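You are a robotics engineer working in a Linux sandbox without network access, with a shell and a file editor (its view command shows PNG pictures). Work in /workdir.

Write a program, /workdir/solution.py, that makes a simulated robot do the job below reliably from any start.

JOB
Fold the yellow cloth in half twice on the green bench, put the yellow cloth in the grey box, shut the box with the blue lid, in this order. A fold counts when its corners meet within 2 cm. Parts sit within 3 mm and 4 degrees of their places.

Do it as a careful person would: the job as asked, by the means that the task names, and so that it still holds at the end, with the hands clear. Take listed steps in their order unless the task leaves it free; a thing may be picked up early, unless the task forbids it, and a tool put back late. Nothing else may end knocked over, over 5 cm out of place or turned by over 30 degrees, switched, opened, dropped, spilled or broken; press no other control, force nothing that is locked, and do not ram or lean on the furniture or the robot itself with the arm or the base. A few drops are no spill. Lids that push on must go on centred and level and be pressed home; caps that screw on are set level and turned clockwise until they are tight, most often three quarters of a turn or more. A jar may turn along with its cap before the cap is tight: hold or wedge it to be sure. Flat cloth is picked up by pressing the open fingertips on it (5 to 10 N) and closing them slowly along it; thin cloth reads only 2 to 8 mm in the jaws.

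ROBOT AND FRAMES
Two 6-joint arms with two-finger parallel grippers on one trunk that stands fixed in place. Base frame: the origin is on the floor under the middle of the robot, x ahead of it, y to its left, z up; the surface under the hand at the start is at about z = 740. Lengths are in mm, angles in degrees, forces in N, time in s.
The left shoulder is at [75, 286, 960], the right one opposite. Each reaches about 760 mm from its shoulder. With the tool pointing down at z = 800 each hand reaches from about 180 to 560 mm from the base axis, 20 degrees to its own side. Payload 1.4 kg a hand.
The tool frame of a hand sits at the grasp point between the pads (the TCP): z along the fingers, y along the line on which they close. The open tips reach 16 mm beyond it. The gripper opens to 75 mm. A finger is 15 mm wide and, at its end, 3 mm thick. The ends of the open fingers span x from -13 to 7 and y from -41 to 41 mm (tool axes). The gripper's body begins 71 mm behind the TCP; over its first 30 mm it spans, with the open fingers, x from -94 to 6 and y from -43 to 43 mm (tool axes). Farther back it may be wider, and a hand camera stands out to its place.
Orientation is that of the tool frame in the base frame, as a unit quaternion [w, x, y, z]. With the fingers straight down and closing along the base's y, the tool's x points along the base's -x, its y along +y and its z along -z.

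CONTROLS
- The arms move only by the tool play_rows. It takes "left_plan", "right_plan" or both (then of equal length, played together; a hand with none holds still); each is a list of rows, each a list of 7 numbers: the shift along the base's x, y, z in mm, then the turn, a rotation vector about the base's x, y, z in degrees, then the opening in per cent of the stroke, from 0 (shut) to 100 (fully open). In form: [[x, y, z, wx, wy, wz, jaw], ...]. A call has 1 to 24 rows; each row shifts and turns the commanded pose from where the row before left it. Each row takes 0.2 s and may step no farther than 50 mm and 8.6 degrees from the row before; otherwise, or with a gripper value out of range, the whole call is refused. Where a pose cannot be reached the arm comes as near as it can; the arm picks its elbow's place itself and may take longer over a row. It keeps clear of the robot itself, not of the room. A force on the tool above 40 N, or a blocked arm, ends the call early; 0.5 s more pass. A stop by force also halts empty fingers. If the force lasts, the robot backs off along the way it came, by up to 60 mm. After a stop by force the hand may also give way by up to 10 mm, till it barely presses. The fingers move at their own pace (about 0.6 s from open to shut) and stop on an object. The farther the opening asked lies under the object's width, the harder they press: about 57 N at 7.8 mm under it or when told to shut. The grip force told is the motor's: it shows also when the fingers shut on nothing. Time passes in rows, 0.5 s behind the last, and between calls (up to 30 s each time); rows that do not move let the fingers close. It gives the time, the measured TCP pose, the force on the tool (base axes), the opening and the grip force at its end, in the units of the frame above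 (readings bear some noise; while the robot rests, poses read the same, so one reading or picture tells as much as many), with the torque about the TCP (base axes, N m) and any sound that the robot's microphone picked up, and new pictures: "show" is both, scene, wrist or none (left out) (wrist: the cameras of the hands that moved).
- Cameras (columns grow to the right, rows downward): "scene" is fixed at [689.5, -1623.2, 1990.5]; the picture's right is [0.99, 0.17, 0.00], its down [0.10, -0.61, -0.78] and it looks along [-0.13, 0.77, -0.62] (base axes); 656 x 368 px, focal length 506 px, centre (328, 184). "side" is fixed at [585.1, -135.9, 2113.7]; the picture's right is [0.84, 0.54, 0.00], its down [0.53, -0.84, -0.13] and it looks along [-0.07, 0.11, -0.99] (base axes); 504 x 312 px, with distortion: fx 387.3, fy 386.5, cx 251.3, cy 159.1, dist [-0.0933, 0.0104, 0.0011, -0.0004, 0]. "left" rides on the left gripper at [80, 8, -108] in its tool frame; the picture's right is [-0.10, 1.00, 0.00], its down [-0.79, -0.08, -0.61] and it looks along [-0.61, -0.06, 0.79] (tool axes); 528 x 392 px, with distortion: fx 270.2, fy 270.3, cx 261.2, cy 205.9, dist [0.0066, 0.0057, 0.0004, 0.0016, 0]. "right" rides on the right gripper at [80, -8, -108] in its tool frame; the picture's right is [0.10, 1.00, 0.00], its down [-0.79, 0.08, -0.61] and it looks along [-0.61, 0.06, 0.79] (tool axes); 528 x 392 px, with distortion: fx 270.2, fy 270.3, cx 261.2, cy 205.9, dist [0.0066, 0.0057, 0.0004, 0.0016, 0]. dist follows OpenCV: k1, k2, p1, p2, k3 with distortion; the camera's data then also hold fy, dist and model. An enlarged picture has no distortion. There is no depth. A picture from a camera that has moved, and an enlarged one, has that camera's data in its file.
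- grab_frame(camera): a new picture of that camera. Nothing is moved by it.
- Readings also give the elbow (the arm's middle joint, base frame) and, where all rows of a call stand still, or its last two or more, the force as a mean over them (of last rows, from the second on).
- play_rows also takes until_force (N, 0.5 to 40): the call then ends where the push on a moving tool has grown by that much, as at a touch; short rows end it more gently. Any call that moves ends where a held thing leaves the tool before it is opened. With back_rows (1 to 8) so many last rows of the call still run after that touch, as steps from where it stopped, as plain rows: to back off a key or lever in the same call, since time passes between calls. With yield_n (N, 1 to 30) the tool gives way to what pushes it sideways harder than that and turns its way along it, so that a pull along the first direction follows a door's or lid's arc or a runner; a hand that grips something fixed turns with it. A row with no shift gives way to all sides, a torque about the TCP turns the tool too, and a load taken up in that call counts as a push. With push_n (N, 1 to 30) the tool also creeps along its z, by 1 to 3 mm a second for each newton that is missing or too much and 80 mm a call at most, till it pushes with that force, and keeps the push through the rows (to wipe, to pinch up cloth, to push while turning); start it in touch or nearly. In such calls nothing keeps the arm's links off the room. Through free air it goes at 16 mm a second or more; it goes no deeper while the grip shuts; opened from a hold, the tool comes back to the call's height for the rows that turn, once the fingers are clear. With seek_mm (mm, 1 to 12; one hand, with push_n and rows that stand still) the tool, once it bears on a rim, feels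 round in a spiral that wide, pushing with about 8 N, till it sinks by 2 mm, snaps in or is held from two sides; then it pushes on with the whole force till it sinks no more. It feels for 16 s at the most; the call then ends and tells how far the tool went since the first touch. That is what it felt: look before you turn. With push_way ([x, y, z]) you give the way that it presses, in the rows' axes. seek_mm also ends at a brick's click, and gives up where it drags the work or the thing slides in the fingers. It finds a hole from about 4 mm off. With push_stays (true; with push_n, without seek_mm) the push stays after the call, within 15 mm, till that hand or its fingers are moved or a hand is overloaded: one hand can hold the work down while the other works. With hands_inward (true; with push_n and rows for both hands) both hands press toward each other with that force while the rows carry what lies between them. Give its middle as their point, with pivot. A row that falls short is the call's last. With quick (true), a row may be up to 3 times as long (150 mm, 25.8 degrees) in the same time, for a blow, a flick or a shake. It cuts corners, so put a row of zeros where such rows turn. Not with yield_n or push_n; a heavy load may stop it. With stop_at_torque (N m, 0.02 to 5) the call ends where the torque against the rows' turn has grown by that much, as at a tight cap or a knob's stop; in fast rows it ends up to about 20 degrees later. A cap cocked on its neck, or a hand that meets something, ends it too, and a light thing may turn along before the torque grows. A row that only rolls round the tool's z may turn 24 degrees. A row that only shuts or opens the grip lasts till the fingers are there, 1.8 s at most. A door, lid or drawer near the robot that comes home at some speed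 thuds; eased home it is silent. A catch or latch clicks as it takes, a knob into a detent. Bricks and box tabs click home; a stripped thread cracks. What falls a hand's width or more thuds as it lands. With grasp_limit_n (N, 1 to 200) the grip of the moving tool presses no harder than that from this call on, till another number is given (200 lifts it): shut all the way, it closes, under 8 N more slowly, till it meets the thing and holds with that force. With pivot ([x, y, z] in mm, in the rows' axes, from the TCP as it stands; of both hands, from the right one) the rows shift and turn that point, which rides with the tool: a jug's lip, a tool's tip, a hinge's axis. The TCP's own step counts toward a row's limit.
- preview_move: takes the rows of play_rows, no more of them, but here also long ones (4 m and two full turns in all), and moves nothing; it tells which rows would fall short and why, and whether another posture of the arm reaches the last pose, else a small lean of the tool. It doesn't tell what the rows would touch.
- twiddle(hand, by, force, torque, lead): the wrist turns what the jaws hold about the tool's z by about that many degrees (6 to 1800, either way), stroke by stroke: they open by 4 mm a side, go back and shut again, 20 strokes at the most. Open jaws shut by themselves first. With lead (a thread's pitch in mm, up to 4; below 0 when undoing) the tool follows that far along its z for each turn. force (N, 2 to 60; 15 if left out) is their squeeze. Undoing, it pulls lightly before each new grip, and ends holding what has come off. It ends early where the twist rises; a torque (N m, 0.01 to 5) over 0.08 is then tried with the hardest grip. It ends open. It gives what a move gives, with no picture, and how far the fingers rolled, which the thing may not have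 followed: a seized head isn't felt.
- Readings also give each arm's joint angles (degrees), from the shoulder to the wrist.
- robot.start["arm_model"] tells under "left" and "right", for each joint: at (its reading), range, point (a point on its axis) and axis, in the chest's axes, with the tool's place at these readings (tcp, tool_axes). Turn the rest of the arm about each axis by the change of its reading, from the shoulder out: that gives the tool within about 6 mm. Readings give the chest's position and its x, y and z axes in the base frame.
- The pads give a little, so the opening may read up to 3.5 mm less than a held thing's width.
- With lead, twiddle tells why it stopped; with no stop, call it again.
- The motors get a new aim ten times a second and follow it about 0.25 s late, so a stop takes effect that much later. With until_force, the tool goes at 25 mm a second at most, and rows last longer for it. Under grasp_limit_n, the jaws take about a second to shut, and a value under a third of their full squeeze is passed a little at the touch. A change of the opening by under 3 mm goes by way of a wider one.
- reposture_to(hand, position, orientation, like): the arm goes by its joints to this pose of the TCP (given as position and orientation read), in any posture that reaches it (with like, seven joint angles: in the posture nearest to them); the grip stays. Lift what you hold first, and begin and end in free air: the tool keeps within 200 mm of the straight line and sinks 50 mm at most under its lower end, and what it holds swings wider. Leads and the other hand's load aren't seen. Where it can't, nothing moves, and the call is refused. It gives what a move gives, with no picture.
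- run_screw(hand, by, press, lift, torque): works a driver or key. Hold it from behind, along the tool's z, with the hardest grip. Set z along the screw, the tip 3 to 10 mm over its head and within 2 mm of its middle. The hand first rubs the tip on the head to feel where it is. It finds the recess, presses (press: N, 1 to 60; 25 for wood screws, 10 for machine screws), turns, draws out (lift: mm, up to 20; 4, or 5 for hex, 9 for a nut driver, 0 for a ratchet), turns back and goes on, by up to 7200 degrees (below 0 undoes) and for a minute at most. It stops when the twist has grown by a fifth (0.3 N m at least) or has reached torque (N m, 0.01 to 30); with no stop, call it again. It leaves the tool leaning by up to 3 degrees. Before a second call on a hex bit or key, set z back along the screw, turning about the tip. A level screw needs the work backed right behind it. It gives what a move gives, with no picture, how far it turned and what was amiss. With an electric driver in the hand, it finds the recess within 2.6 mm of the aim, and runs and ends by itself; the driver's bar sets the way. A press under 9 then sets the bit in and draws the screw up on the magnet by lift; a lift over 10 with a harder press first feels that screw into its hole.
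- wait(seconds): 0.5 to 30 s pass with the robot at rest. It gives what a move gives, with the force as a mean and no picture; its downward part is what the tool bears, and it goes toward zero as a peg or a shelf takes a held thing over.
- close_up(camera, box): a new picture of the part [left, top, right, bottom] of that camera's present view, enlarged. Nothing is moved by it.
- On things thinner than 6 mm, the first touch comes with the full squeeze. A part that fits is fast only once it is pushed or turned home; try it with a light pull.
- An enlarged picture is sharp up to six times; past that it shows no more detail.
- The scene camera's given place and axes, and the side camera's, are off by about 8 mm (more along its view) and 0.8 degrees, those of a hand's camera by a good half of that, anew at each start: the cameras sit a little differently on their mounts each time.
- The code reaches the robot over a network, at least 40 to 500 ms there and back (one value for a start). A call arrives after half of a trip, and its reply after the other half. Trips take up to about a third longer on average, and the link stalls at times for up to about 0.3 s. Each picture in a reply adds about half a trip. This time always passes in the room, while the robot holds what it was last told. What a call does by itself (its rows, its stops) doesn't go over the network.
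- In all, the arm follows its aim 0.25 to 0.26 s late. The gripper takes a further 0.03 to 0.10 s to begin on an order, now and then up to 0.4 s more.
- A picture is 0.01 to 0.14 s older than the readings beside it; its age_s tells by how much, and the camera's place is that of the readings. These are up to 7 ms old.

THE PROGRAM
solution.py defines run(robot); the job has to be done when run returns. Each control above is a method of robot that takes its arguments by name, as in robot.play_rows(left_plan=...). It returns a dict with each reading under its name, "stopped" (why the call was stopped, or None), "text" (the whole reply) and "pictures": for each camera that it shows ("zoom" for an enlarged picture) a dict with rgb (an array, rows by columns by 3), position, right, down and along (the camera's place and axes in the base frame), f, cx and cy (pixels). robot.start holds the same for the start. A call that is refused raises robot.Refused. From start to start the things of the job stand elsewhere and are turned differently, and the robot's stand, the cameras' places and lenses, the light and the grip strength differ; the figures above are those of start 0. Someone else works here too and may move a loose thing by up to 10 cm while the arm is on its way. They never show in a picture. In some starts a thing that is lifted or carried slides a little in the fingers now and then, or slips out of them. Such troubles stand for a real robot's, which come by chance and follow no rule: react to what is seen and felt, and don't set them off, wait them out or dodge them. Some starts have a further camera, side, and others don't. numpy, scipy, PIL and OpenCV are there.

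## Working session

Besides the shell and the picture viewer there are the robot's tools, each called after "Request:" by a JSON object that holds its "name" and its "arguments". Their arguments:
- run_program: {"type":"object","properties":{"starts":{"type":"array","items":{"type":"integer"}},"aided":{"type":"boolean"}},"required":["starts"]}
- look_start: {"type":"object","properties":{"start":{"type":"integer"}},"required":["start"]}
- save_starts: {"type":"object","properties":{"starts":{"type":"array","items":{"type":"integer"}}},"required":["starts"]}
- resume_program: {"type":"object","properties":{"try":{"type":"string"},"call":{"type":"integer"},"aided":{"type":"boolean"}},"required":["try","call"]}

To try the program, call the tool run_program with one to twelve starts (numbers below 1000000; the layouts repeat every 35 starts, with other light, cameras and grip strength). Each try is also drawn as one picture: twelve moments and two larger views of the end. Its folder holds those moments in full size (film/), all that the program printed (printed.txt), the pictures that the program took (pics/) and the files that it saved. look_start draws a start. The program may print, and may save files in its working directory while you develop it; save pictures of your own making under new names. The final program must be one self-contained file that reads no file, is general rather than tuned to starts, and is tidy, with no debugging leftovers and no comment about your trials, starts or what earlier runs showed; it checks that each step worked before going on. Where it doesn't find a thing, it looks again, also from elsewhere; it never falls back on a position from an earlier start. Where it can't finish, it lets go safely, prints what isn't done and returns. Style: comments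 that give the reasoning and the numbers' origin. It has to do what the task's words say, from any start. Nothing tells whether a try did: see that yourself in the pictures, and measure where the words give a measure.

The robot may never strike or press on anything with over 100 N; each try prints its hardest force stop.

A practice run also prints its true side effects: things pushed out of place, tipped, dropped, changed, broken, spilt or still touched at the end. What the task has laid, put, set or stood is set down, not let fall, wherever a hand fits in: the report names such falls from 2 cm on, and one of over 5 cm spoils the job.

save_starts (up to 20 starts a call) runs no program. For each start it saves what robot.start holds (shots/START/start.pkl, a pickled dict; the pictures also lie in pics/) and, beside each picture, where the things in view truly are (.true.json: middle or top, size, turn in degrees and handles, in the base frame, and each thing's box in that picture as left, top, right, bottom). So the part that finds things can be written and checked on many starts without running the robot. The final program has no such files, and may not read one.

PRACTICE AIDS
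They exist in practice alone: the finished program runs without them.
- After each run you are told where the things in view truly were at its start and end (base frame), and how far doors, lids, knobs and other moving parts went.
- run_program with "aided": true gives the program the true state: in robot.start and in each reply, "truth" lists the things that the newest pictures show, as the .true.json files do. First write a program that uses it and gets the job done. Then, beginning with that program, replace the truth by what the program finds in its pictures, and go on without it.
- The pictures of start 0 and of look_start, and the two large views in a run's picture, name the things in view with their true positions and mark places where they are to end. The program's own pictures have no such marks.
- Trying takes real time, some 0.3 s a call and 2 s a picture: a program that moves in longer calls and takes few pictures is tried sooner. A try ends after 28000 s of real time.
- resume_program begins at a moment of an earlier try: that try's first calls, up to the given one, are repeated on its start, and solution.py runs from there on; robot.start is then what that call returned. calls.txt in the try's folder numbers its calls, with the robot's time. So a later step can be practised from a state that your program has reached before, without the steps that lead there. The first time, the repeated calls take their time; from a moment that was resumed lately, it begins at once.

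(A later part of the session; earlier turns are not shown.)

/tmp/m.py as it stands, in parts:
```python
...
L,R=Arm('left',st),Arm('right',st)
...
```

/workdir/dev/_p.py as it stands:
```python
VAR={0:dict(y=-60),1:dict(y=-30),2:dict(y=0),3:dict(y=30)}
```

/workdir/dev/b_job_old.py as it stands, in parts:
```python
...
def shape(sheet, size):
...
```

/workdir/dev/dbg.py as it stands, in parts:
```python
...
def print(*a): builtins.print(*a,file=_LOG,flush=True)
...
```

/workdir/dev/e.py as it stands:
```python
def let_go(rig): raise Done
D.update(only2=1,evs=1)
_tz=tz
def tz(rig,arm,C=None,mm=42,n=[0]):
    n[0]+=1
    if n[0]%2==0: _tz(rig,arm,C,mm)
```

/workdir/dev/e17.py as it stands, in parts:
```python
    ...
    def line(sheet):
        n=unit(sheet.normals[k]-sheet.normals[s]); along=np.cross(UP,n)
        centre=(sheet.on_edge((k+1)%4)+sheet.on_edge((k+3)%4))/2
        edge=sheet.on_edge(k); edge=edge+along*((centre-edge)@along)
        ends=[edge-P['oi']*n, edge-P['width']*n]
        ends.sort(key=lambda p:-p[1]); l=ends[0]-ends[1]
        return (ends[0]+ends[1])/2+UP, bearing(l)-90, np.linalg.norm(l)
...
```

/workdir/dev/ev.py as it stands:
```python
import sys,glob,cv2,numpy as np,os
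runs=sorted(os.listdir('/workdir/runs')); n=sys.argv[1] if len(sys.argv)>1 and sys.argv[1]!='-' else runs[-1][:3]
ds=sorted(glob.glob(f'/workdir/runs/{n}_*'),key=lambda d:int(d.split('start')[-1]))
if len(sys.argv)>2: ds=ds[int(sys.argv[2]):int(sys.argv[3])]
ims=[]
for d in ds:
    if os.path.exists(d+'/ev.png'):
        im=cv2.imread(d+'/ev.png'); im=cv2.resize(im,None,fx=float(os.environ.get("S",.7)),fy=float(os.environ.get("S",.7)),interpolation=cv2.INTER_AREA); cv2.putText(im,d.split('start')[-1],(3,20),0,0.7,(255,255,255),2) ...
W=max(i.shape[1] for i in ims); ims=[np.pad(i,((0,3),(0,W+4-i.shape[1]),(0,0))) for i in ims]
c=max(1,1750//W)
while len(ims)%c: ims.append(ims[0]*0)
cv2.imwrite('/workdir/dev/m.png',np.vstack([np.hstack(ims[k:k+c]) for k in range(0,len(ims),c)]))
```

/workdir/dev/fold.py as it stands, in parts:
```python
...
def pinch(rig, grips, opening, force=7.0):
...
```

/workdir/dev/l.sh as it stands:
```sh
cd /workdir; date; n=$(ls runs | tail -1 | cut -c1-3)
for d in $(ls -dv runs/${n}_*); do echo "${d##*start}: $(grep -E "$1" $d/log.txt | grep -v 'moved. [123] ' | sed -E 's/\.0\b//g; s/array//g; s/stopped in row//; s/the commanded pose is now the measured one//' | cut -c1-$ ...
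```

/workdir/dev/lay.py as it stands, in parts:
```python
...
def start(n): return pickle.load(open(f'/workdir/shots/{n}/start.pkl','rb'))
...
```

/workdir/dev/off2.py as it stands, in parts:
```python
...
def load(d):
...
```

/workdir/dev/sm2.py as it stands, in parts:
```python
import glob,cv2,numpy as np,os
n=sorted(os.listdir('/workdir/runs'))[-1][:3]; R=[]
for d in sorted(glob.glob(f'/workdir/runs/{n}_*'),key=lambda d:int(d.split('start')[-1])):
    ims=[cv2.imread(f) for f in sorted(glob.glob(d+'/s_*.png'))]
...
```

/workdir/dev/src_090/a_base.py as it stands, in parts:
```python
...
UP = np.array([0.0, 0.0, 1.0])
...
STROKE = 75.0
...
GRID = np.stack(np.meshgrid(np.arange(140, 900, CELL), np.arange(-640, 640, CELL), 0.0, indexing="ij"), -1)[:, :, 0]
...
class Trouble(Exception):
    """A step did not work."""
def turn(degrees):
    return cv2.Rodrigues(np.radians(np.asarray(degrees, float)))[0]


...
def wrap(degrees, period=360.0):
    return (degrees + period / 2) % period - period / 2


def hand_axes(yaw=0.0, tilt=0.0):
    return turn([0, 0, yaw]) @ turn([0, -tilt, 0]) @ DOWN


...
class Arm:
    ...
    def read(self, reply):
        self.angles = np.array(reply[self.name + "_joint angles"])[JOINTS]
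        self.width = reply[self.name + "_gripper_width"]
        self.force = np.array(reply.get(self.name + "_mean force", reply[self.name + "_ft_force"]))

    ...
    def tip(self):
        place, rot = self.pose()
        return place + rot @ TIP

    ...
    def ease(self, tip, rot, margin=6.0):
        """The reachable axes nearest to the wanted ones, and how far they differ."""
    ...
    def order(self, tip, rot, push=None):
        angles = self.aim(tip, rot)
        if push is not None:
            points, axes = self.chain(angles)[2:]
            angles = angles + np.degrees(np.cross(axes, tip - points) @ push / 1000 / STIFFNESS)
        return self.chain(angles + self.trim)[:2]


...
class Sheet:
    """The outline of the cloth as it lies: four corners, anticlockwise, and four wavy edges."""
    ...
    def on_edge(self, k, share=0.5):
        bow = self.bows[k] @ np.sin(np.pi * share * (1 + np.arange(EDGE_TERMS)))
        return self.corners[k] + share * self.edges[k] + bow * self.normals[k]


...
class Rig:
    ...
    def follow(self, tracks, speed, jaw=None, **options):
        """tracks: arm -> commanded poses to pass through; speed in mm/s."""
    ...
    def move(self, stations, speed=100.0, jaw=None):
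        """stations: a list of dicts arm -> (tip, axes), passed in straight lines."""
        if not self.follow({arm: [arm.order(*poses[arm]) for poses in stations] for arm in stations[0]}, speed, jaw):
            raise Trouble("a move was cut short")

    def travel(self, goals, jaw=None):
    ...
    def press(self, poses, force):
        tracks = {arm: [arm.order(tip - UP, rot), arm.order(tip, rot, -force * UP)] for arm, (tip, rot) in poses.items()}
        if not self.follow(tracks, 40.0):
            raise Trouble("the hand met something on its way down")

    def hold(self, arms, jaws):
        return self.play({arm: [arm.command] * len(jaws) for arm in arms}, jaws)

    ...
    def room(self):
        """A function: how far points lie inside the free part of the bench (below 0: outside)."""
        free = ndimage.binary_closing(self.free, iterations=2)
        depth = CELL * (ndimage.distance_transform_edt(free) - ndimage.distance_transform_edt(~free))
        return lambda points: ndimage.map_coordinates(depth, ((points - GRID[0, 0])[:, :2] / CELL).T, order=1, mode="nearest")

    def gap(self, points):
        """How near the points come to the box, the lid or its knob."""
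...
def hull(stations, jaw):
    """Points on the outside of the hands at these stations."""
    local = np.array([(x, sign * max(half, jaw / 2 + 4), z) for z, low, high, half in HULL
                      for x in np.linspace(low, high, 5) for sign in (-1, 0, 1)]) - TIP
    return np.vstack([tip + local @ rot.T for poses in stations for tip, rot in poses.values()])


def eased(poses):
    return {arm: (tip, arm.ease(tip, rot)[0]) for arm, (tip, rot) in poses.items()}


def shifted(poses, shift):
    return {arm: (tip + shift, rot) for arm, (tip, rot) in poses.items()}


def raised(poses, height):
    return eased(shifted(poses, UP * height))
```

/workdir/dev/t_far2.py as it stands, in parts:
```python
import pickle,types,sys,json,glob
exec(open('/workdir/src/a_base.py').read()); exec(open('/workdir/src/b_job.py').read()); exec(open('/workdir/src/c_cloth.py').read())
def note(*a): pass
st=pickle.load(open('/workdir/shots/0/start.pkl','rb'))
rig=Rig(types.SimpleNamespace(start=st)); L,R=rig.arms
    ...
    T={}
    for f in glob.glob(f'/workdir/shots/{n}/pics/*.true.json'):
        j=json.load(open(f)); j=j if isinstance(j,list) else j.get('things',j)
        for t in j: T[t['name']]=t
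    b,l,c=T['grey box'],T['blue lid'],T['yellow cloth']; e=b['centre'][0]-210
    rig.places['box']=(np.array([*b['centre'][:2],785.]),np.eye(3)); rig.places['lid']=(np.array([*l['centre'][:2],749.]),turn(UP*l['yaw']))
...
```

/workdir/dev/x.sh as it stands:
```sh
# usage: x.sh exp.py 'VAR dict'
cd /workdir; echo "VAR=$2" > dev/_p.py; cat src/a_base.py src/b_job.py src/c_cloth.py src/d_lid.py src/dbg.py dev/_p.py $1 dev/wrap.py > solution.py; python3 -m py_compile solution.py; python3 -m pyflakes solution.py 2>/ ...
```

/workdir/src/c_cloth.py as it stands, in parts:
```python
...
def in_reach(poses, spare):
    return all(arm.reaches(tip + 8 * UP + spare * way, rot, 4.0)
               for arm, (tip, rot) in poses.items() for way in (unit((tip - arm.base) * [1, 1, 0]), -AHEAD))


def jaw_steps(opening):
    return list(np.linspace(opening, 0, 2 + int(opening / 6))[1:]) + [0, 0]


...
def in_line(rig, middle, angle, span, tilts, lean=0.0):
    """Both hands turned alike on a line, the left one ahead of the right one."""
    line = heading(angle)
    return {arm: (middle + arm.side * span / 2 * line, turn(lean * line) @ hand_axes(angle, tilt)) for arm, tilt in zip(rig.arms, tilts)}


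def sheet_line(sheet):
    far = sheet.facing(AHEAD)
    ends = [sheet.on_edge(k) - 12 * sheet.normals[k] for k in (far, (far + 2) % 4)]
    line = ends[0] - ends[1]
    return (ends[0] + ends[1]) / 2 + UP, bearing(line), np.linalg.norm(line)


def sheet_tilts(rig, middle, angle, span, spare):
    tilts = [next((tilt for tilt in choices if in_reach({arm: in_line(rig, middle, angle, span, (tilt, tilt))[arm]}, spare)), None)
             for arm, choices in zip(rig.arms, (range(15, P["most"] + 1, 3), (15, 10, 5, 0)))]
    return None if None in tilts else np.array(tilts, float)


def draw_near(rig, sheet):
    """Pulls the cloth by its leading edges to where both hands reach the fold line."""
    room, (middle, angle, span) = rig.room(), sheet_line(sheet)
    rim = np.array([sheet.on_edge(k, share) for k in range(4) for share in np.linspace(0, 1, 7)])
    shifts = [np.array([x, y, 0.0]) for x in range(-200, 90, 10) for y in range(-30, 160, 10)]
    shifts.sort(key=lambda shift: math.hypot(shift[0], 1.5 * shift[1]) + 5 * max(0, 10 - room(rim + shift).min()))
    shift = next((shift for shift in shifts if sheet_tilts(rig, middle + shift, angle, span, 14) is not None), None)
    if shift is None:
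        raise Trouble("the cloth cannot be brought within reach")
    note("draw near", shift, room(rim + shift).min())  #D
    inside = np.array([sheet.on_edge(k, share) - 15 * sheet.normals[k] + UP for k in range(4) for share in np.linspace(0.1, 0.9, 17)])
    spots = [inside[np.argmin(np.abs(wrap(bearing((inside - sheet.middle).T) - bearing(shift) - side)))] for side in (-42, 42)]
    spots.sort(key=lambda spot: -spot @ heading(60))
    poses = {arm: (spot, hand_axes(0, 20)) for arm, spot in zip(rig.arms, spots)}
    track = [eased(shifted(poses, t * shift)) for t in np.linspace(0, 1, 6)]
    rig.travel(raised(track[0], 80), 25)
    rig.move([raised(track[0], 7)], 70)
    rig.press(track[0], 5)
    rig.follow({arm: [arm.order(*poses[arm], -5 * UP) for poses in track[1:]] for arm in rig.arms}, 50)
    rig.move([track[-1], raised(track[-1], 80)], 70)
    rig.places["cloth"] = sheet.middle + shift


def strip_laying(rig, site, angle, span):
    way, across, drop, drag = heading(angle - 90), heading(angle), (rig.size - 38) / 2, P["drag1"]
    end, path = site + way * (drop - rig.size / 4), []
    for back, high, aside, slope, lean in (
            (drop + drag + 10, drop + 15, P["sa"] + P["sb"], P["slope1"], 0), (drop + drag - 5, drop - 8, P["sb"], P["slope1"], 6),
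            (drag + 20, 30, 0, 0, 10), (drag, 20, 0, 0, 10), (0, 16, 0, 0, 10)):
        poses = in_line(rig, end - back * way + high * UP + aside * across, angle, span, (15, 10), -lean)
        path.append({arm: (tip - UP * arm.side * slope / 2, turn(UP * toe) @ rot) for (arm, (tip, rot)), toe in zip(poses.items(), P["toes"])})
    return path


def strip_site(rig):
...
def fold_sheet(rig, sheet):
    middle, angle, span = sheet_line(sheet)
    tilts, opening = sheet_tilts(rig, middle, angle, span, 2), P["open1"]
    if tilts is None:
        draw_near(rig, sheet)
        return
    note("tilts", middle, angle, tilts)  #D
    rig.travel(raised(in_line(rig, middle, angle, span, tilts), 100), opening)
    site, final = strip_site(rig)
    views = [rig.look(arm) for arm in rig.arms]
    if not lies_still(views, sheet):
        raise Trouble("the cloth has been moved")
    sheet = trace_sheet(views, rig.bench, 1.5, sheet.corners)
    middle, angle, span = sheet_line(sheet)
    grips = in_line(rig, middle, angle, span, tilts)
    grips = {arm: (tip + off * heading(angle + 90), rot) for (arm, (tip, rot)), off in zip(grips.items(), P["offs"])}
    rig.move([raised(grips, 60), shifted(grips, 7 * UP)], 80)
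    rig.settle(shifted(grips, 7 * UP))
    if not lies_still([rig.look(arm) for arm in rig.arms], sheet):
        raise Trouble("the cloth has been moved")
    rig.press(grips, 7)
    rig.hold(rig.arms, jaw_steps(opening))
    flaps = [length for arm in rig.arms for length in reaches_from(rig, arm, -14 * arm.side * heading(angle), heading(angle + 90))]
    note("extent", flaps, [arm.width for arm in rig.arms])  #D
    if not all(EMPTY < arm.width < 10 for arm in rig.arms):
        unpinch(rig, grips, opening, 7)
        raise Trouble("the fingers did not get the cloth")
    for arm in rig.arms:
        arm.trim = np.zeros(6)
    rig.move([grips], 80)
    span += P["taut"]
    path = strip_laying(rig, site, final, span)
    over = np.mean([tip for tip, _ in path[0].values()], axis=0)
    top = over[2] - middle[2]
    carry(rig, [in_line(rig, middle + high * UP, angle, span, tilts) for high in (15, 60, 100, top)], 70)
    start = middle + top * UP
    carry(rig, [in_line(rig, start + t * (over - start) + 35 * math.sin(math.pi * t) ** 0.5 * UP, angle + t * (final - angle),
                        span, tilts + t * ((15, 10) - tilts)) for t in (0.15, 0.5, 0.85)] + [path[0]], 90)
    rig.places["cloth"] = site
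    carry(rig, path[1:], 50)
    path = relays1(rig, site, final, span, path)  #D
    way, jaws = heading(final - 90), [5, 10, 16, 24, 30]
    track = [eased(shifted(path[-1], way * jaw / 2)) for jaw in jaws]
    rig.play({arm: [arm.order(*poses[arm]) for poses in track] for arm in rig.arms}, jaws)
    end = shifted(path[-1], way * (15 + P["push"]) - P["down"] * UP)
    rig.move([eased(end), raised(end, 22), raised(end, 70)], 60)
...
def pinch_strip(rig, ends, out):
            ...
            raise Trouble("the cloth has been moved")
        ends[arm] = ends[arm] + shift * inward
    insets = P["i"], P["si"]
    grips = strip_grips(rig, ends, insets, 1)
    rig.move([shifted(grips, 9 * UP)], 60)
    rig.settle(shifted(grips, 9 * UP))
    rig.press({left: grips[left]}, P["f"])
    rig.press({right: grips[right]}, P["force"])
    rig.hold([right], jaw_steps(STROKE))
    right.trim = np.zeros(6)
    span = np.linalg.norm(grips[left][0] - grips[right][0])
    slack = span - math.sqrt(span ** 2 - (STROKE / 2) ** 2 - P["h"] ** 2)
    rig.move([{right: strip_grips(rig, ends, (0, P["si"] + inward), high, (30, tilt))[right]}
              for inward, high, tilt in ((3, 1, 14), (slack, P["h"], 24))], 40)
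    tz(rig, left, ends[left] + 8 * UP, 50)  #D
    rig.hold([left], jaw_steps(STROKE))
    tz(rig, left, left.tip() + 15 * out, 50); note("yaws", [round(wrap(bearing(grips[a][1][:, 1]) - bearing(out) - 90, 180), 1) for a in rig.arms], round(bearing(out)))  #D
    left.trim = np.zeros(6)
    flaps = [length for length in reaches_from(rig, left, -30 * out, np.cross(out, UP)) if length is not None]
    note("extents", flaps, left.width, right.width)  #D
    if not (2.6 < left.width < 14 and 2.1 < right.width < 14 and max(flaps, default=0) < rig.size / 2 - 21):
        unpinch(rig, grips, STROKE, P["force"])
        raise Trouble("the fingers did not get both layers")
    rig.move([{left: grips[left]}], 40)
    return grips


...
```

```bash
cd /workdir && python3 - <<'E'
s=open('src/c_cloth.py').read()
a=s.index('def sheet_tilts'); b=s.index('def strip_laying')
new='''def sheet_tilts(rig, middle, angle, span, spare):
    tilts = [next((tilt for tilt in choices if in_reach({arm: in_line(rig, middle, angle, span, (tilt, tilt))[arm]}, spare)), None)
             for arm, choices in zip(rig.arms, (range(18, 46, 3), range(25, -1, -5)))]
    if None in tilts or angle < 6 or tilts[0] - tilts[1] > 20 + angle / 2:
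        return None
    return np.array(tilts, float)


def moved(points, about, shift, degrees):
    return (points - about) @ turn(UP * degrees).T + about + shift


def draw_near(rig, sheet):
    """Slides and turns the cloth with the fingertips to where both hands reach the fold line."""
    room, (middle, angle, span) = rig.room(), sheet_line(sheet)
    rim = np.array([sheet.on_edge(k, share) for k in range(4) for share in np.linspace(0, 1, 7)])
    plans = []
    for goal in (11, 16, 21):
        for x in range(420, 520, 10):
            for y in range(-80, 70, 10):
                shift, degrees = np.array([x, y, middle[2]]) - middle, max(0.0, goal - angle)
                tilts = sheet_tilts(rig, middle + shift, angle + degrees, span, 10)
                if tilts is not None:
                    cost = (2 * max(0, tilts[0] - 33) + 3 * max(0, 10 - room(moved(rim, middle, shift, degrees)).min())
                            + np.linalg.norm(shift) / 15 + abs(goal - 16))
                    plans.append((cost, shift, degrees))
    if not plans:
        raise Trouble("the cloth cannot be brought within reach")
    cost, shift, degrees = min(plans, key=lambda plan: plan[0])
    spots = np.array([sheet.on_edge(k, share) - 18 * sheet.normals[k] + UP for k in range(4) for share in np.linspace(0.1, 0.9, 9)])
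    ways = moved(spots, middle, shift, degrees) - spots
    ahead = np.maximum(0, ((spots[None] - spots[:, None]) * ways).sum(axis=-1) / (np.linalg.norm(ways, axis=1) + 10))
    choices = sorted(((np.minimum(ahead[i], ahead[j]) ** 2).sum(), i, j) for i in range(len(spots)) for j in range(len(spots))
                     if spots[i, 1] - spots[j, 1] > 200)
    for _, *chosen in choices:
        track = [{arm: (moved(spots[k], middle, t * shift, t * degrees) + 9 * min(1, 4 * t) * ways[k] / max(9, np.linalg.norm(ways[k])),
                        hand_axes(t * degrees, 10)) for arm, k in zip(rig.arms, chosen)} for t in np.linspace(0, 1, 5)]
        if all(arm.ease(*pose)[1] <= 20 for poses in (track[0], track[-1]) for arm, pose in poses.items()) and rig.gap(hull(track, 25)) > 10:
            break
    else:
        raise Trouble("the cloth cannot be brought within reach")
    note("draw near", cost, shift, degrees, spots[chosen][:, :2].ravel() - np.tile(middle[:2], 2))  #D
    track = [eased(poses) for poses in track]
    rig.travel(raised(track[0], 80), 25)
    rig.move([raised(track[0], 7)], 70)
    rig.press(track[0], 5)
    rig.follow({arm: [arm.order(*poses[arm], -5 * UP) for poses in track[1:]] for arm in rig.arms}, 40)
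    here = {arm: (arm.tip(), track[-1][arm][1]) for arm in rig.arms}
    rig.move([shifted(here, 3 * UP), raised(here, 80)], 70)
    rig.places["cloth"] = sheet.middle + shift


'''
s=s[:a]+new+s[b:]
s=s.replace('''    rig.travel(raised(in_line(rig, middle, angle, span, tilts), 100), opening)
''','''    rig.travel(raised(in_line(rig, middle, angle + 6, span + 20, tilts), 90), opening)
''')
s=s.replace("span, (15, 10), -lean)","span, (18, 14), -lean)").replace("((15, 10) - tilts)","((18, 14) - tilts)")
s=s.replace('''def jaw_steps(opening):
    return list(np.linspace(opening, 0, 2 + int(opening / 6))[1:]) + [0, 0]
''','''def pinch(rig, grips, opening):
    """Shuts the pressing fingers slowly; where they stall on the way, presses less and shuts them again."""
    for lift in (0, 1, 3):
        if lift:
            note("stalled", [arm.width for arm in grips])  #D
            rig.move([shifted(grips, lift * UP)], 40)
        rig.hold(list(grips), list(np.linspace(opening, 0, 2 + int(opening / 6))[1:]) + [0, 0])
        opening = max(arm.width for arm in grips)
        if opening < 14:
            break
    for arm in grips:
        arm.trim = np.zeros(6)
''')
s=s.replace('''    rig.hold(rig.arms, jaw_steps(opening))
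''','''    pinch(rig, grips, opening)
''').replace('''    for arm in rig.arms:
        arm.trim = np.zeros(6)
    rig.move([grips], 80)
''','''    rig.move([grips], 80)
''').replace('''    rig.hold([right], jaw_steps(STROKE))
    right.trim = np.zeros(6)
''','''    pinch(rig, {right: grips[right]}, STROKE)
''').replace('''    rig.hold([left], jaw_steps(STROKE))
''','''    pinch(rig, {left: grips[left]}, STROKE)
''').replace('''    left.trim = np.zeros(6)
''','')
assert 'jaw_steps' not in s
open('src/c_cloth.py','w').write(s)
E
cat > dev/t_dn.py <<'E'
import pickle,types,sys,json,glob,time
exec(open('/workdir/src/a_base.py').read()); exec(open('/workdir/src/b_job.py').read()); exec(open('/workdir/src/c_cloth.py').read())
np.set_printoptions(precision=0,suppress=True,linewidth=200)
class Stop(Exception): pass
def one(n):
    global note
    out=[]
    def note(*a): out.append(a); raise Stop
    st=pickle.load(open('/workdir/shots/0/start.pkl','rb')); rig=Rig(types.SimpleNamespace(start=st))
    T={}
    for f in glob.glob(f'/workdir/shots/{n}/pics/*.true.json'):
        j=json.load(open(f)); j=j if isinstance(j,list) else j.get('things',j)
        for t in j: T[t['name']]=t
    b,l,c=T['grey box'],T['blue lid'],T['yellow cloth']; e=b['centre'][0]-210
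    rig.places['box']=(np.array([*b['centre'][:2],785.]),np.eye(3)); rig.places['lid']=(np.array([*l['centre'][:2],749.]),turn(UP*l['yaw']))
    G=GRID.reshape(-1,3); f=G[:,0]>e
    for p,h in ((rig.places['box'],100),(rig.places['lid'],102)): f&=np.abs(((G-p[0])@p[1])[:,:2]).max(1)>h
    rig.free=f.reshape(GRID.shape[:2])
    yaw=wrap(c.get('yaw',0),90); C=np.array([[-1,-1,0],[1,-1,0],[1,1,0],[-1,1,0]])*151.5@turn(UP*yaw).T+[*c['centre'][:2],740]
    bows=np.zeros((4,5)); bows[:,0]=5,8,-5,-8; sheet=Sheet(C,bows); t=time.time()
    tl=sheet_tilts(rig,*sheet_line(sheet),2)
    try: draw_near(rig,sheet)
    except Stop: pass
    except Trouble as x: out.append((x,))
    return n,c['centre'][:2],round(yaw),tl,out[0][1:] or out[0],round(time.time()-t,1)
from multiprocessing import Pool
with Pool(4) as p:
    for r in p.map(one,range(35)): print(str(r).replace('array','').replace('np.float64',''))
E
python3 dev/t_dn.py | sed -E 's/(\.[0-9])[0-9]+/\1/g'
```

```text
(0, [379.0, -26.0], 0, None, ((2.2), ([33.,  6.,  0.]), (16.0), ([  22.,  129.,  -99., -136.])), 3.4)
(1, [479.0, -72.0], 0, None, ((12.3), ([-37.,  42.,   0.]), (16.0), ([-139.,  121., -129., -135.])), 3.2)
(2, [447.0, -26.0], 0, None, ((1.0), ([-15.,   6.,   0.]), (16.0), ([ 130.,   91., -129., -135.])), 2.8)
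(3, [392.0, 21.0], 0, None, ((1.3), ([20., -1.,  0.]), (16.0), ([ 113.,  132., -137.,  -91.])), 3.3)
(4, [375.0, 2.0], 0, None, ((2.4), ([37., -2.,  0.]), (16.0), ([  53.,  129.,  -99., -136.])), 3.3)
(5, [485.0, -31.0], 0, None, ((20.7), ([ 7., 41.,  0.]), (16.0), ([-129.,  132., -137.,  -91.])), 3.0)
(6, [558.0, -131.0], 0, None, ((82.2), ([-86., 101.,   0.]), (11.0), ([-139.,  121., -129., -135.])), 3.3)
(7, [515.0, -38.0], 0, None, ((35.7), ([-33.,  18.,   0.]), (16.0), ([ -69.,  129.,  -99., -136.])), 3.4)
(8, [514.0, -42.0], 0, None, ((21.6), ([-32.,  62.,   0.]), (11.0), ([-139.,  121., -129., -135.])), 3.1)
(9, [396.0, -46.0], 0, None, ((2.0), ([16., 26.,  0.]), (16.0), ([ -38.,  129., -129., -135.])), 3.1)
(10, [380.0, -56.0], 0, None, ((2.1), ([32.,  6.,  0.]), (16.0), ([  22.,  129., -129., -135.])), 2.9)
(11, [448.0, -67.0], 0, None, ((2.4), ([-26.,  27.,   0.]), (16.0), ([ 130.,   91., -129., -135.])), 3.1)
(12, [458.0, -19.0], 0, None, ((1.2), ([-16.,   9.,   0.]), (16.0), ([ 130.,   91., -129., -135.])), 3.3)
(13, [426.0, -17.0], 0, None, ((1.1), ([16.,  7.,  0.]), (16.0), ([  83.,  131., -137.,  -91.])), 3.1)
(14, [416.0, -40.0], 0, None, ((0.2), ([-4.,  0.,  0.]), (16.0), ([ 130.,   91., -129., -135.])), 3.0)
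(15, [434.0, -15.0], 0, None, ((0.6), ([8., 5., 0.]), (16.0), ([ 128.,  121., -137.,  -91.])), 3.1)
(16, [424.0, -136.0], 0, None, ((5.7), ([-12.,  86.,   0.]), (16.0), ([ -99.,  131., -129., -135.])), 3.5)
(17, [499.0, -89.0], 0, None, ((114.7), ([  3., 139.,   0.]), (11.0), ([-129.,  132., -129., -135.])), 3.3)
(18, [547.0, -85.0], 0, None, ((118.1), ([-95.,  35.,   0.]), (11.0), ([-139.,  121., -129., -135.])), 3.1)
(19, [464.0, -10.0], 0, None, ((9.8), ([18., 70.,  0.]), (11.0), ([-129.,  132., -129., -135.])), 3.0)
(20, [449.0, 33.0], 0, None, ((0.2), ([ 3., -3.,  0.]), (16.0), ([ 130.,   91., -129., -135.])), 3.0)
(21, [493.0, -42.0], 0, None, ((3.9), ([-41.,  42.,   0.]), (16.0), ([-139.,  121., -129., -135.])), 3.0)
(22, [412.0, -37.0], 0, None, ((0.2), ([ 0., -3.,  0.]), (16.0), ([ 130.,   91., -129., -135.])), 2.9)
(23, [369.0, -37.0], 0, None, ((2.8), ([43., -3.,  0.]), (16.0), ([ 113.,  132.,  -99., -136.])), 3.0)
(24, [454.0, -19.0], 0, None, ((1.0), ([-12.,   9.,   0.]), (16.0), ([ 130.,   91., -129., -135.])), 3.2)
(25, [417.0, -14.0], 0, None, ((1.6), ([25.,  4.,  0.]), (16.0), ([  53.,  129., -129., -135.])), 3.4)
(26, [469.0, -140.0], 0, None, ((118.0), ([-17.,  90.,   0.]), (11.0), ([-129.,  132., -129., -135.])), 2.8)
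(27, [583.0, 47.0], 0, None, ((110.8), ([-81.,   3.,   0.]), (11.0), ([  53.,  129., -139., -121.])), 3.4)
(28, [524.0, 39.0], 0, None, ((107.0), ([-22.,  11.,   0.]), (11.0), ([ 128.,  121.,  -99., -136.])), 3.2)
(29, [447.0, -70.0], 0, None, ((2.6), ([-25.,  30.,   0.]), (16.0), ([ 130.,   91., -129., -135.])), 2.5)
(30, [489.0, -28.0], 0, None, ((3.0), ([-37.,  28.,   0.]), (16.0), ([ 130.,   91., -129., -135.])), 3.3)
(31, [427.0, -10.0], 0, None, ((5.7), ([  5., -10.,   0.]), (11.0), ([ 130.,   91., -129., -135.])), 3.1)
(32, [478.0, -69.0], 0, None, ((4.6), ([-36.,  59.,   0.]), (16.0), ([-139.,  121., -129., -135.])), 2.5)
(33, [400.0, 29.0], 0, None, ((2.8), ([42.,  1.,  0.]), (16.0), ([ 113.,  132., -129., -135.])), 3.4)
(34, [455.0, -25.0], 0, None, ((79.8), ([ 7., -5.,  0.]), (11.0), ([ 130.,   91., -129., -135.])), 3.3)
```

```bash
cd /workdir && bash dev/x.sh dev/e.py "{}"
```

```text
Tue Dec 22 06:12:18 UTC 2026
```

Request:
{"name": "run_program", "arguments": {"starts": [1,2,3,4,8,9,10,12,13,14,22,23], "aided": true}}

```text
start 1: the program ran to its end; ended at 309 s after 85 calls; force stops 0; side effects: none; picture: runs/093_start1/film.png
truly, at the start (base frame, mm): yellow cloth middle [479.0, -72.0, 741.0]; green bench top [599.0, -50.0, 740.0], turned -90.0 degrees; box top [450.0, -370.0, 744.0], turned -90.0 degrees; blue lid middle [436.0, 246.0, 758.0], turned 1.0 degrees; grey box middle [450.0, -370.0, 762.0], turned -90.0 degrees
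truly, at the end (base frame, mm): yellow cloth middle [431.0, -66.0, 743.0]; green bench top [599.0, -50.0, 740.0], turned -90.0 degrees; box top [450.0, -370.0, 744.0], turned -90.0 degrees; blue lid middle [436.0, 246.0, 758.0], turned 1.0 degrees; grey box middle [450.0, -370.0, 762.0], turned -90.0 degrees
fold: the fingers did not get both layers

start 2: the program ran to its end; ended at 162 s after 108 calls; force stops 1, the hardest at 40 N; side effects: none; picture: runs/093_start2/film.png
truly, at the start (base frame, mm): yellow cloth middle [447.0, -26.0, 741.0]; green bench top [549.0, -50.0, 740.0], turned -90.0 degrees; box top [400.0, -370.0, 744.0], turned -90.0 degrees; blue lid middle [412.0, 326.0, 758.0], turned -103.0 degrees; grey box middle [400.0, -370.0, 762.0], turned -90.0 degrees
truly, at the end (base frame, mm): yellow cloth middle [438.0, -15.0, 745.0]; green bench top [549.0, -50.0, 740.0], turned -90.0 degrees; box top [400.0, -370.0, 744.0], turned -90.0 degrees; blue lid middle [412.0, 326.0, 758.0], turned -103.0 degrees; grey box middle [400.0, -370.0, 762.0], turned -90.0 degrees
fold: the fingers did not get both layers

start 3: the program ran to its end; ended at 139 s after 84 calls; force stops 1, the hardest at 40 N; side effects: gc cloth is still touched; picture: runs/093_start3/film.png
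truly, at the start (base frame, mm): yellow cloth middle [392.0, 21.0, 741.0]; green bench top [549.0, 0.0, 740.0], turned -90.0 degrees; box top [400.0, -320.0, 744.0], turned -90.0 degrees; blue lid middle [432.0, 356.0, 758.0], turned 54.0 degrees; grey box middle [400.0, -320.0, 762.0], turned -90.0 degrees
truly, at the end (base frame, mm): yellow cloth middle [431.0, -18.0, 744.0]; green bench top [549.0, 0.0, 740.0], turned -90.0 degrees; box top [400.0, -320.0, 744.0], turned -90.0 degrees; blue lid middle [432.0, 356.0, 758.0], turned 54.0 degrees; grey box middle [400.0, -320.0, 762.0], turned -90.0 degrees
fold: a move was cut short

start 4: the program ran to its end; ended at 134 s after 83 calls; force stops 0; side effects: none; picture: runs/093_start4/film.png
truly, at the start (base frame, mm): yellow cloth middle [375.0, 2.0, 741.0]; green bench top [549.0, 0.0, 740.0], turned -90.0 degrees; box top [400.0, -320.0, 744.0], turned -90.0 degrees; blue lid middle [519.0, 420.0, 758.0], turned 106.0 degrees; grey box middle [400.0, -320.0, 762.0], turned -90.0 degrees
truly, at the end (base frame, mm): yellow cloth middle [444.0, 0.0, 744.0]; green bench top [549.0, 0.0, 740.0], turned -90.0 degrees; box top [400.0, -320.0, 744.0], turned -90.0 degrees; blue lid middle [519.0, 420.0, 758.0], turned 106.0 degrees; grey box middle [400.0, -320.0, 762.0], turned -90.0 degrees
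fold: the fingers did not get both layers

start 8: the program ran to its end; ended at 134 s after 88 calls; force stops 0; side effects: none; picture: runs/093_start8/film.png
truly, at the start (base frame, mm): yellow cloth middle [514.0, -42.0, 741.0]; green bench top [649.0, -50.0, 740.0], turned -90.0 degrees; box top [500.0, -370.0, 744.0], turned -90.0 degrees; blue lid middle [570.0, 317.0, 758.0], turned 94.0 degrees; grey box middle [500.0, -370.0, 762.0], turned -90.0 degrees
truly, at the end (base frame, mm): yellow cloth middle [458.0, 9.0, 744.0]; green bench top [649.0, -50.0, 740.0], turned -90.0 degrees; box top [500.0, -370.0, 744.0], turned -90.0 degrees; blue lid middle [570.0, 317.0, 758.0], turned 94.0 degrees; grey box middle [500.0, -370.0, 762.0], turned -90.0 degrees
fold: the fingers did not get both layers

start 9: the program ran to its end; ended at 170 s after 87 calls; force stops 0; side effects: none; picture: runs/093_start9/film.png
truly, at the start (base frame, mm): yellow cloth middle [396.0, -46.0, 741.0]; green bench top [549.0, 0.0, 740.0], turned -90.0 degrees; box top [400.0, -320.0, 744.0], turned -90.0 degrees; blue lid middle [459.0, 301.0, 758.0], turned -161.0 degrees; grey box middle [400.0, -320.0, 762.0], turned -90.0 degrees
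truly, at the end (base frame, mm): yellow cloth middle [436.0, -11.0, 745.0]; green bench top [549.0, 0.0, 740.0], turned -90.0 degrees; box top [400.0, -320.0, 744.0], turned -90.0 degrees; blue lid middle [459.0, 301.0, 758.0], turned -161.0 degrees; grey box middle [400.0, -320.0, 762.0], turned -90.0 degrees
fold: the fingers did not get both layers

start 10: the program ran to its end; ended at 184 s after 83 calls; force stops 0; side effects: none; picture: runs/093_start10/film.png
truly, at the start (base frame, mm): yellow cloth middle [380.0, -56.0, 741.0]; green bench top [549.0, -50.0, 740.0], turned -90.0 degrees; box top [400.0, -370.0, 744.0], turned -90.0 degrees; blue lid middle [454.0, 301.0, 758.0], turned 178.0 degrees; grey box middle [400.0, -370.0, 762.0], turned -90.0 degrees
truly, at the end (base frame, mm): yellow cloth middle [438.0, -3.0, 746.0]; green bench top [549.0, -50.0, 740.0], turned -90.0 degrees; box top [400.0, -370.0, 744.0], turned -90.0 degrees; blue lid middle [454.0, 301.0, 758.0], turned 178.0 degrees; grey box middle [400.0, -370.0, 762.0], turned -90.0 degrees
fold: the fingers did not get both layers

start 12: the program ran to its end; ended at 79 s after 60 calls; force stops 0; side effects: none; picture: runs/093_start12/film.png
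truly, at the start (base frame, mm): yellow cloth middle [458.0, -19.0, 741.0]; green bench top [599.0, 0.0, 740.0], turned -90.0 degrees; box top [450.0, -320.0, 744.0], turned -90.0 degrees; blue lid middle [472.0, 371.0, 758.0], turned 111.0 degrees; grey box middle [450.0, -320.0, 762.0], turned -90.0 degrees
truly, at the end (base frame, mm): yellow cloth middle [458.0, -29.0, 743.0]; green bench top [599.0, 0.0, 740.0], turned -90.0 degrees; box top [450.0, -320.0, 744.0], turned -90.0 degrees; blue lid middle [472.0, 371.0, 758.0], turned 111.0 degrees; grey box middle [450.0, -320.0, 762.0], turned -90.0 degrees
fold: the cloth lies crumpled

start 13: the program ran to its end; ended at 217 s after 113 calls; force stops 0; side effects: none; picture: runs/093_start13/film.png
truly, at the start (base frame, mm): yellow cloth middle [426.0, -17.0, 741.0]; green bench top [599.0, 0.0, 740.0], turned -90.0 degrees; box top [450.0, -320.0, 744.0], turned -90.0 degrees; blue lid middle [504.0, 355.0, 758.0], turned 124.0 degrees; grey box middle [450.0, -320.0, 762.0], turned -90.0 degrees
truly, at the end (base frame, mm): yellow cloth middle [459.0, -10.0, 744.0]; green bench top [599.0, 0.0, 740.0], turned -90.0 degrees; box top [450.0, -320.0, 744.0], turned -90.0 degrees; blue lid middle [504.0, 355.0, 758.0], turned 124.0 degrees; grey box middle [450.0, -320.0, 762.0], turned -90.0 degrees
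fold: the fingers did not get both layers

start 14: the program ran to its end; ended at 339 s after 83 calls; force stops 0; side effects: none; picture: runs/093_start14/film.png
truly, at the start (base frame, mm): yellow cloth middle [416.0, -40.0, 741.0]; green bench top [549.0, -50.0, 740.0], turned -90.0 degrees; box top [400.0, -370.0, 744.0], turned -90.0 degrees; blue lid middle [440.0, 389.0, 758.0], turned -97.0 degrees; grey box middle [400.0, -370.0, 762.0], turned -90.0 degrees
truly, at the end (base frame, mm): yellow cloth middle [440.0, 3.0, 744.0]; green bench top [549.0, -50.0, 740.0], turned -90.0 degrees; box top [400.0, -370.0, 744.0], turned -90.0 degrees; blue lid middle [440.0, 389.0, 758.0], turned -97.0 degrees; grey box middle [400.0, -370.0, 762.0], turned -90.0 degrees
fold: the fingers did not get both layers

start 22: the program ran to its end; ended at 148 s after 76 calls; force stops 0; side effects: none; picture: runs/093_start22/film.png
truly, at the start (base frame, mm): yellow cloth middle [412.0, -37.0, 741.0]; green bench top [549.0, -50.0, 740.0], turned -90.0 degrees; box top [400.0, -370.0, 744.0], turned -90.0 degrees; blue lid middle [371.0, 266.0, 758.0], turned 139.0 degrees; grey box middle [400.0, -370.0, 762.0], turned -90.0 degrees
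truly, at the end (base frame, mm): yellow cloth middle [440.0, 4.0, 744.0]; green bench top [549.0, -50.0, 740.0], turned -90.0 degrees; box top [400.0, -370.0, 744.0], turned -90.0 degrees; blue lid middle [371.0, 266.0, 758.0], turned 139.0 degrees; grey box middle [400.0, -370.0, 762.0], turned -90.0 degrees
fold: the fingers did not get both layers

start 23: the program ran to its end; ended at 356 s after 88 calls; force stops 0; side effects: none; picture: runs/093_start23/film.png
truly, at the start (base frame, mm): yellow cloth middle [369.0, -37.0, 741.0]; green bench top [549.0, -50.0, 740.0], turned -90.0 degrees; box top [400.0, -370.0, 744.0], turned -90.0 degrees; blue lid middle [507.0, 324.0, 758.0], turned 144.0 degrees; grey box middle [400.0, -370.0, 762.0], turned -90.0 degrees
truly, at the end (base frame, mm): yellow cloth middle [437.0, 7.0, 744.0]; green bench top [549.0, -50.0, 740.0], turned -90.0 degrees; box top [400.0, -370.0, 744.0], turned -90.0 degrees; blue lid middle [507.0, 324.0, 758.0], turned 144.0 degrees; grey box middle [400.0, -370.0, 762.0], turned -90.0 degrees
fold: the fingers did not get both layers
```

```bash
cd /workdir && W=100 bash dev/l.sh 'TROUBLE|^extent|draw near|^tilts|STOPPED|^stalled'; S=.66 python3 dev/ev.py - 0 6
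```

```text
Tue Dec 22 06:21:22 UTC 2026
1: draw near 9.46 [-43.5  50.8   0. ] 14.41 [-133.1  129.2 -134.7 -124.4]|tilts [445.7 -37.7 740.1] 6.89 [36. 20.]|extent [124, 118, 129, 109] [2, 1.9]|stalled [67.8]|stalled [67.8]|extents [148, 136] 67.8 3.3|TROUBLE fold the fingers did not get both layers|
2: draw near 0.21 [-1.6 -2.8  0. ] 25.48 [ 142.4   98.4 -146.8 -109.3]|tilts [445.9 -32.4 741.7] 15.41 [30. 25.]|STOPPED 56.2 ["right hand short: row 8 (row 8: the arm would meet the robot's body; short by 4 mm an|extent [123, None, 129, 126] [2.1, 3.1]|STOPPED 66.5 ["right hand short: row 1 (row 1: the arm would meet the robot's body; short by 3 mm an|STOPPED 67.3 ["right hand short: row 1 (row 1: the arm would meet the robot's body; short by 10 mm a|STOPPED 68.1 ["right hand short: row 1 (row 1: the arm would meet the robot's body; short by 5 mm an|STOPPED 69.2 ['left hand short: row 3 (row 3: the arm is stretched; short by 10 mm and 0 degrees)'] |tilts [461.1 -27.6 741.7] 22.46 [30. 25.]|extent [124, None, 103, 103] [2.1, 3.4]|extents [127, 130] 3 2|STOPPED 158.6 [' 4 (right hand): the force on the tool passed its limit at 40 N (the readings are fr|TROUBLE fold the fingers did not get both layers|
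3: draw near 1.77 [26.3 -3.6  0. ] 18.95 [  86.6  121.  -133.5 -125.3]|tilts [415.   16.6 741.4] 14.82 [18. 10.]|STOPPED 61 ["right hand short: row 5 (row 5: the arm would meet the robot's body; short by 3 mm and |extent [None, None, 130, 129] [2, 1.9]|stalled [52.5]|stalled [52.5]|extents [153, 132] 52.5 2.3|STOPPED 138 ["right hand short: row 1 (row 1: the arm can't take that pose from this posture; short |STOPPED 139.2 [' 3 (right hand): the force on the tool passed its limit at 40 N (the readings are fr|TROUBLE fold a move was cut short|
4: draw near 2.95 [44.  -4.3  0. ] 29.71 [  77.8  109.   -95.7 -113.7]|tilts [406.7  -9.3 740.9] 11.93 [18. 10.]|STOPPED 58.5 ["right hand short: row 5 (row 5: the arm would meet the robot's body; short by 4 mm an|extent [134, None, None, 112] [2.6, 8]|extents [131, 109] 3.6 3|TROUBLE fold the fingers did not get both layers|
8: draw near 4.66 [-27.8  64.1   0. ] 23.52 [-114.6  145.8 -144.5  -72.2]|tilts [486.3   0.  742. ] 9.49 [33. 25.]|STOPPED 59.6 [' 6 (right hand): the held thing left the tool; '] [5.6, 5.3]|extent [116, 101, 122, 109] [2.1, 2.3]|stalled [43.5]|stalled [42.8]|extents [139, 128] 42.8 2.5|TROUBLE fold the fingers did not get both layers|
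9: draw near 1.92 [19.3 21.4  0. ] 18.38 [  -5.7  128.5 -132.4 -126.9]|tilts [405.3 -38.7 740.9] 8.24 [24.  5.]|extent [None, None, None, 100] [2.1, 2.2]|stalled [44]|stalled [44]|extents [146, 127] 44 2.9|TROUBLE fold the fingers did not get both layers|
10: draw near 2.46 [36.7  3.7  0. ] 20.32 [  29.   124.5 -106.  -124.4]|tilts [400.1 -68.5 740.6] 7.9 [27.  5.]|extent [None, None, 132, 132] [1.8, 2]|stalled [70.9]|stalled [70.9]|extents [154, 137] 70.9 2.8|TROUBLE fold the fingers did not get both layers|
12: draw near 0.87 [-11.3   6.6   0. ] 26.01 [ 143.4   97.2 -148.  -108.2]|tilts [442.8 -15.  741.6] 15.56 [30. 25.]|STOPPED 59.3 ["right hand short: row 3 (row 3: the arm would meet the robot's body; short by 4 mm an|extent [134, None, 133, 135] [2.2, 2]|STOPPED 66.3 ["right hand short: row 1 (row 1: the arm would meet the robot's body; short by 6 mm an|STOPPED 67.1 ["right hand short: row 1 (row 1: the arm would meet the robot's body; short by 8 mm an|STOPPED 68 ["right hand short: row 1 (row 1: the arm would meet the robot's body; short by 5 mm and |STOPPED 69 ['left hand short: row 2 (row 2: the arm is stretched; short by 4 mm and 0 degrees)'] [2.|TROUBLE fold the cloth lies crumpled|
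13: draw near 0.67 [10.1 -0.9  0. ] 18.65 [ 129.6   84.7 -133.  -126.4]|tilts [435.5 -23.5 741.4] 14.76 [24. 20.]|STOPPED 63.8 [' 5 (left hand): the held thing left the tool; '] [9.2, 13.2]|STOPPED 65.2 ["right hand short: row 1 (row 1: the arm would meet the robot's body; short by 5 mm an|extent [None, 122, 123, 134] [4.9, 4.6]|STOPPED 68.4 ["right hand short: row 1 (row 1: the arm would meet the robot's body; short by 6 mm an|STOPPED 69.3 ["right hand short: row 1 (row 1: the arm would meet the robot's body; short by 9 mm an|STOPPED 70.4 ["right hand short: row 2 (row 2: the arm would meet the robot's body; short by 4 mm an|STOPPED 71.9 ['left hand short: row 3 (row 3: the arm is stretched; short by 6 mm and 0 degrees)'] [|tilts [456.5 -19.2 741.4] 22.29 [27. 25.]|extent [118, 106, 100, 91] [2.5, 2.6]|stalled [44.6]|stalled [44.6]|extents [149, 134] 44.6 2.3|TROUBLE fold the fingers did not get both layers|
14: draw near 0.04 [-0.5 -0.2  0. ] 27.25 [ 145.7   94.3 -120.7 -110.6]|tilts [412.6 -41.8 740.9] 14.31 [27.  5.]|extent [None, None, 131, 130] [2, 2.4]|stalled [71.1]|stalled [71.1]|extents [148, 135] 71.1 2.2|TROUBLE fold the fingers did not get both layers|
22: tilts [415.7 -37.1 740.7] 15.56 [24.  5.]|extent [None, None, 131, 129] [2.7, 2.6]|stalled [71.2]|stalled [71.2]|extents [147, 137] 71.2 3|STOPPED 146.7 [' 7 (left hand): the held thing left the tool; '] [74.8, 74.8]|TROUBLE fold the fingers did not get both layers|
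23: draw near 3.4 [50.8 -4.   0. ] 9.71 [ 110.2  133.3 -111.6 -145.1]|tilts [405.  -42.1 741.1] 15.44 [21.  5.]|extent [135, None, 133, 110] [1.5, 1.7]|STOPPED 132.8 [' 12 (right hand): the held thing left the tool; '] [5]|stalled [71.3]|stalled [71.3]|extents [143, 128] 71.3 2.5|STOPPED 354.9 [' 7 (left hand): the held thing left the tool; '] [74.8, 74.4]|TROUBLE fold the fingers did not get both layers|
```

View /workdir/dev/m.png

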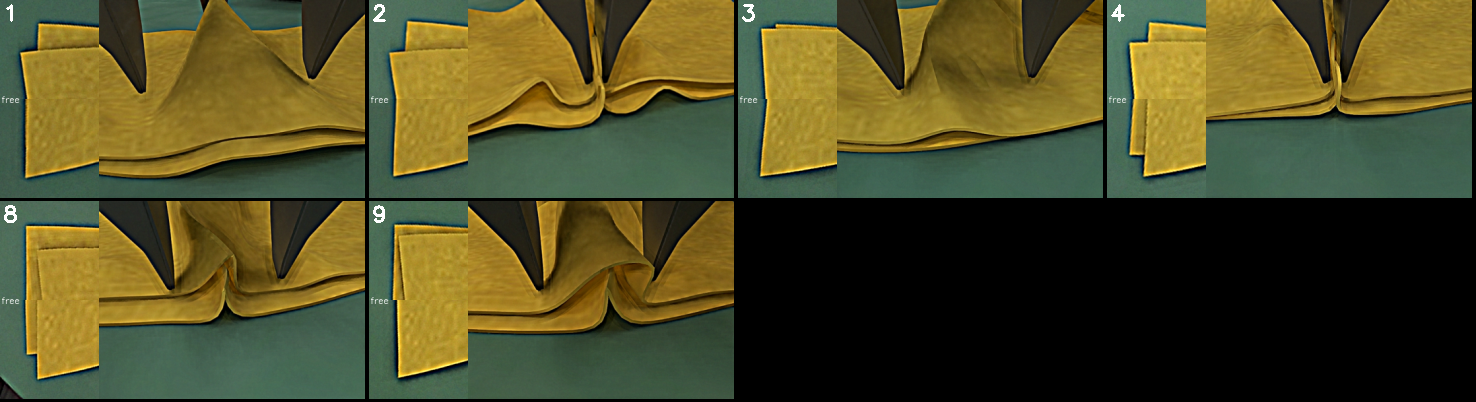

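```bash
cd /workdir && cat > dev/im.py <<'E'
import glob,cv2,numpy as np,os,sys
n=sorted(os.listdir('/workdir/runs'))[-1][:3] if sys.argv[1]=='-' else sys.argv[1]; pat=sys.argv[2]; idx=eval(sys.argv[3]); S=int(sys.argv[4]); C=int(sys.argv[5]); R=[]
for d in sorted(glob.glob(f'/workdir/runs/{n}_*'),key=lambda d:int(d.split('start')[-1])):
    fs=sorted(glob.glob(d+'/'+pat))
    for k in idx:
        if -len(fs)<=k<len(fs):
            o=cv2.imread(fs[k]); o=np.clip(o*2.-1.*cv2.GaussianBlur(o,(0,0),6),0,255).astype(np.uint8); o=cv2.resize(o,(S,int(S*o.shape[0]/o.shape[1])),interpolation=cv2.INTER_AREA); cv2.putText(o,d.split('start')[-1],(3,14),0,.5,(255,255,255),1); R.append(o)
H=max(r.shape[0] for r in R); R=[np.pad(r,((0,H-r.shape[0]),(0,0),(0,0))) for r in R]
while len(R)%C: R.append(R[0]*0)
cv2.imwrite('/workdir/dev/m.png',np.vstack([np.hstack(R[k:k+C]) for k in range(0,len(R),C)]))
E
python3 dev/im.py - 'z*inspect*' '[1]' 260 6
```

```text
(no output)
```

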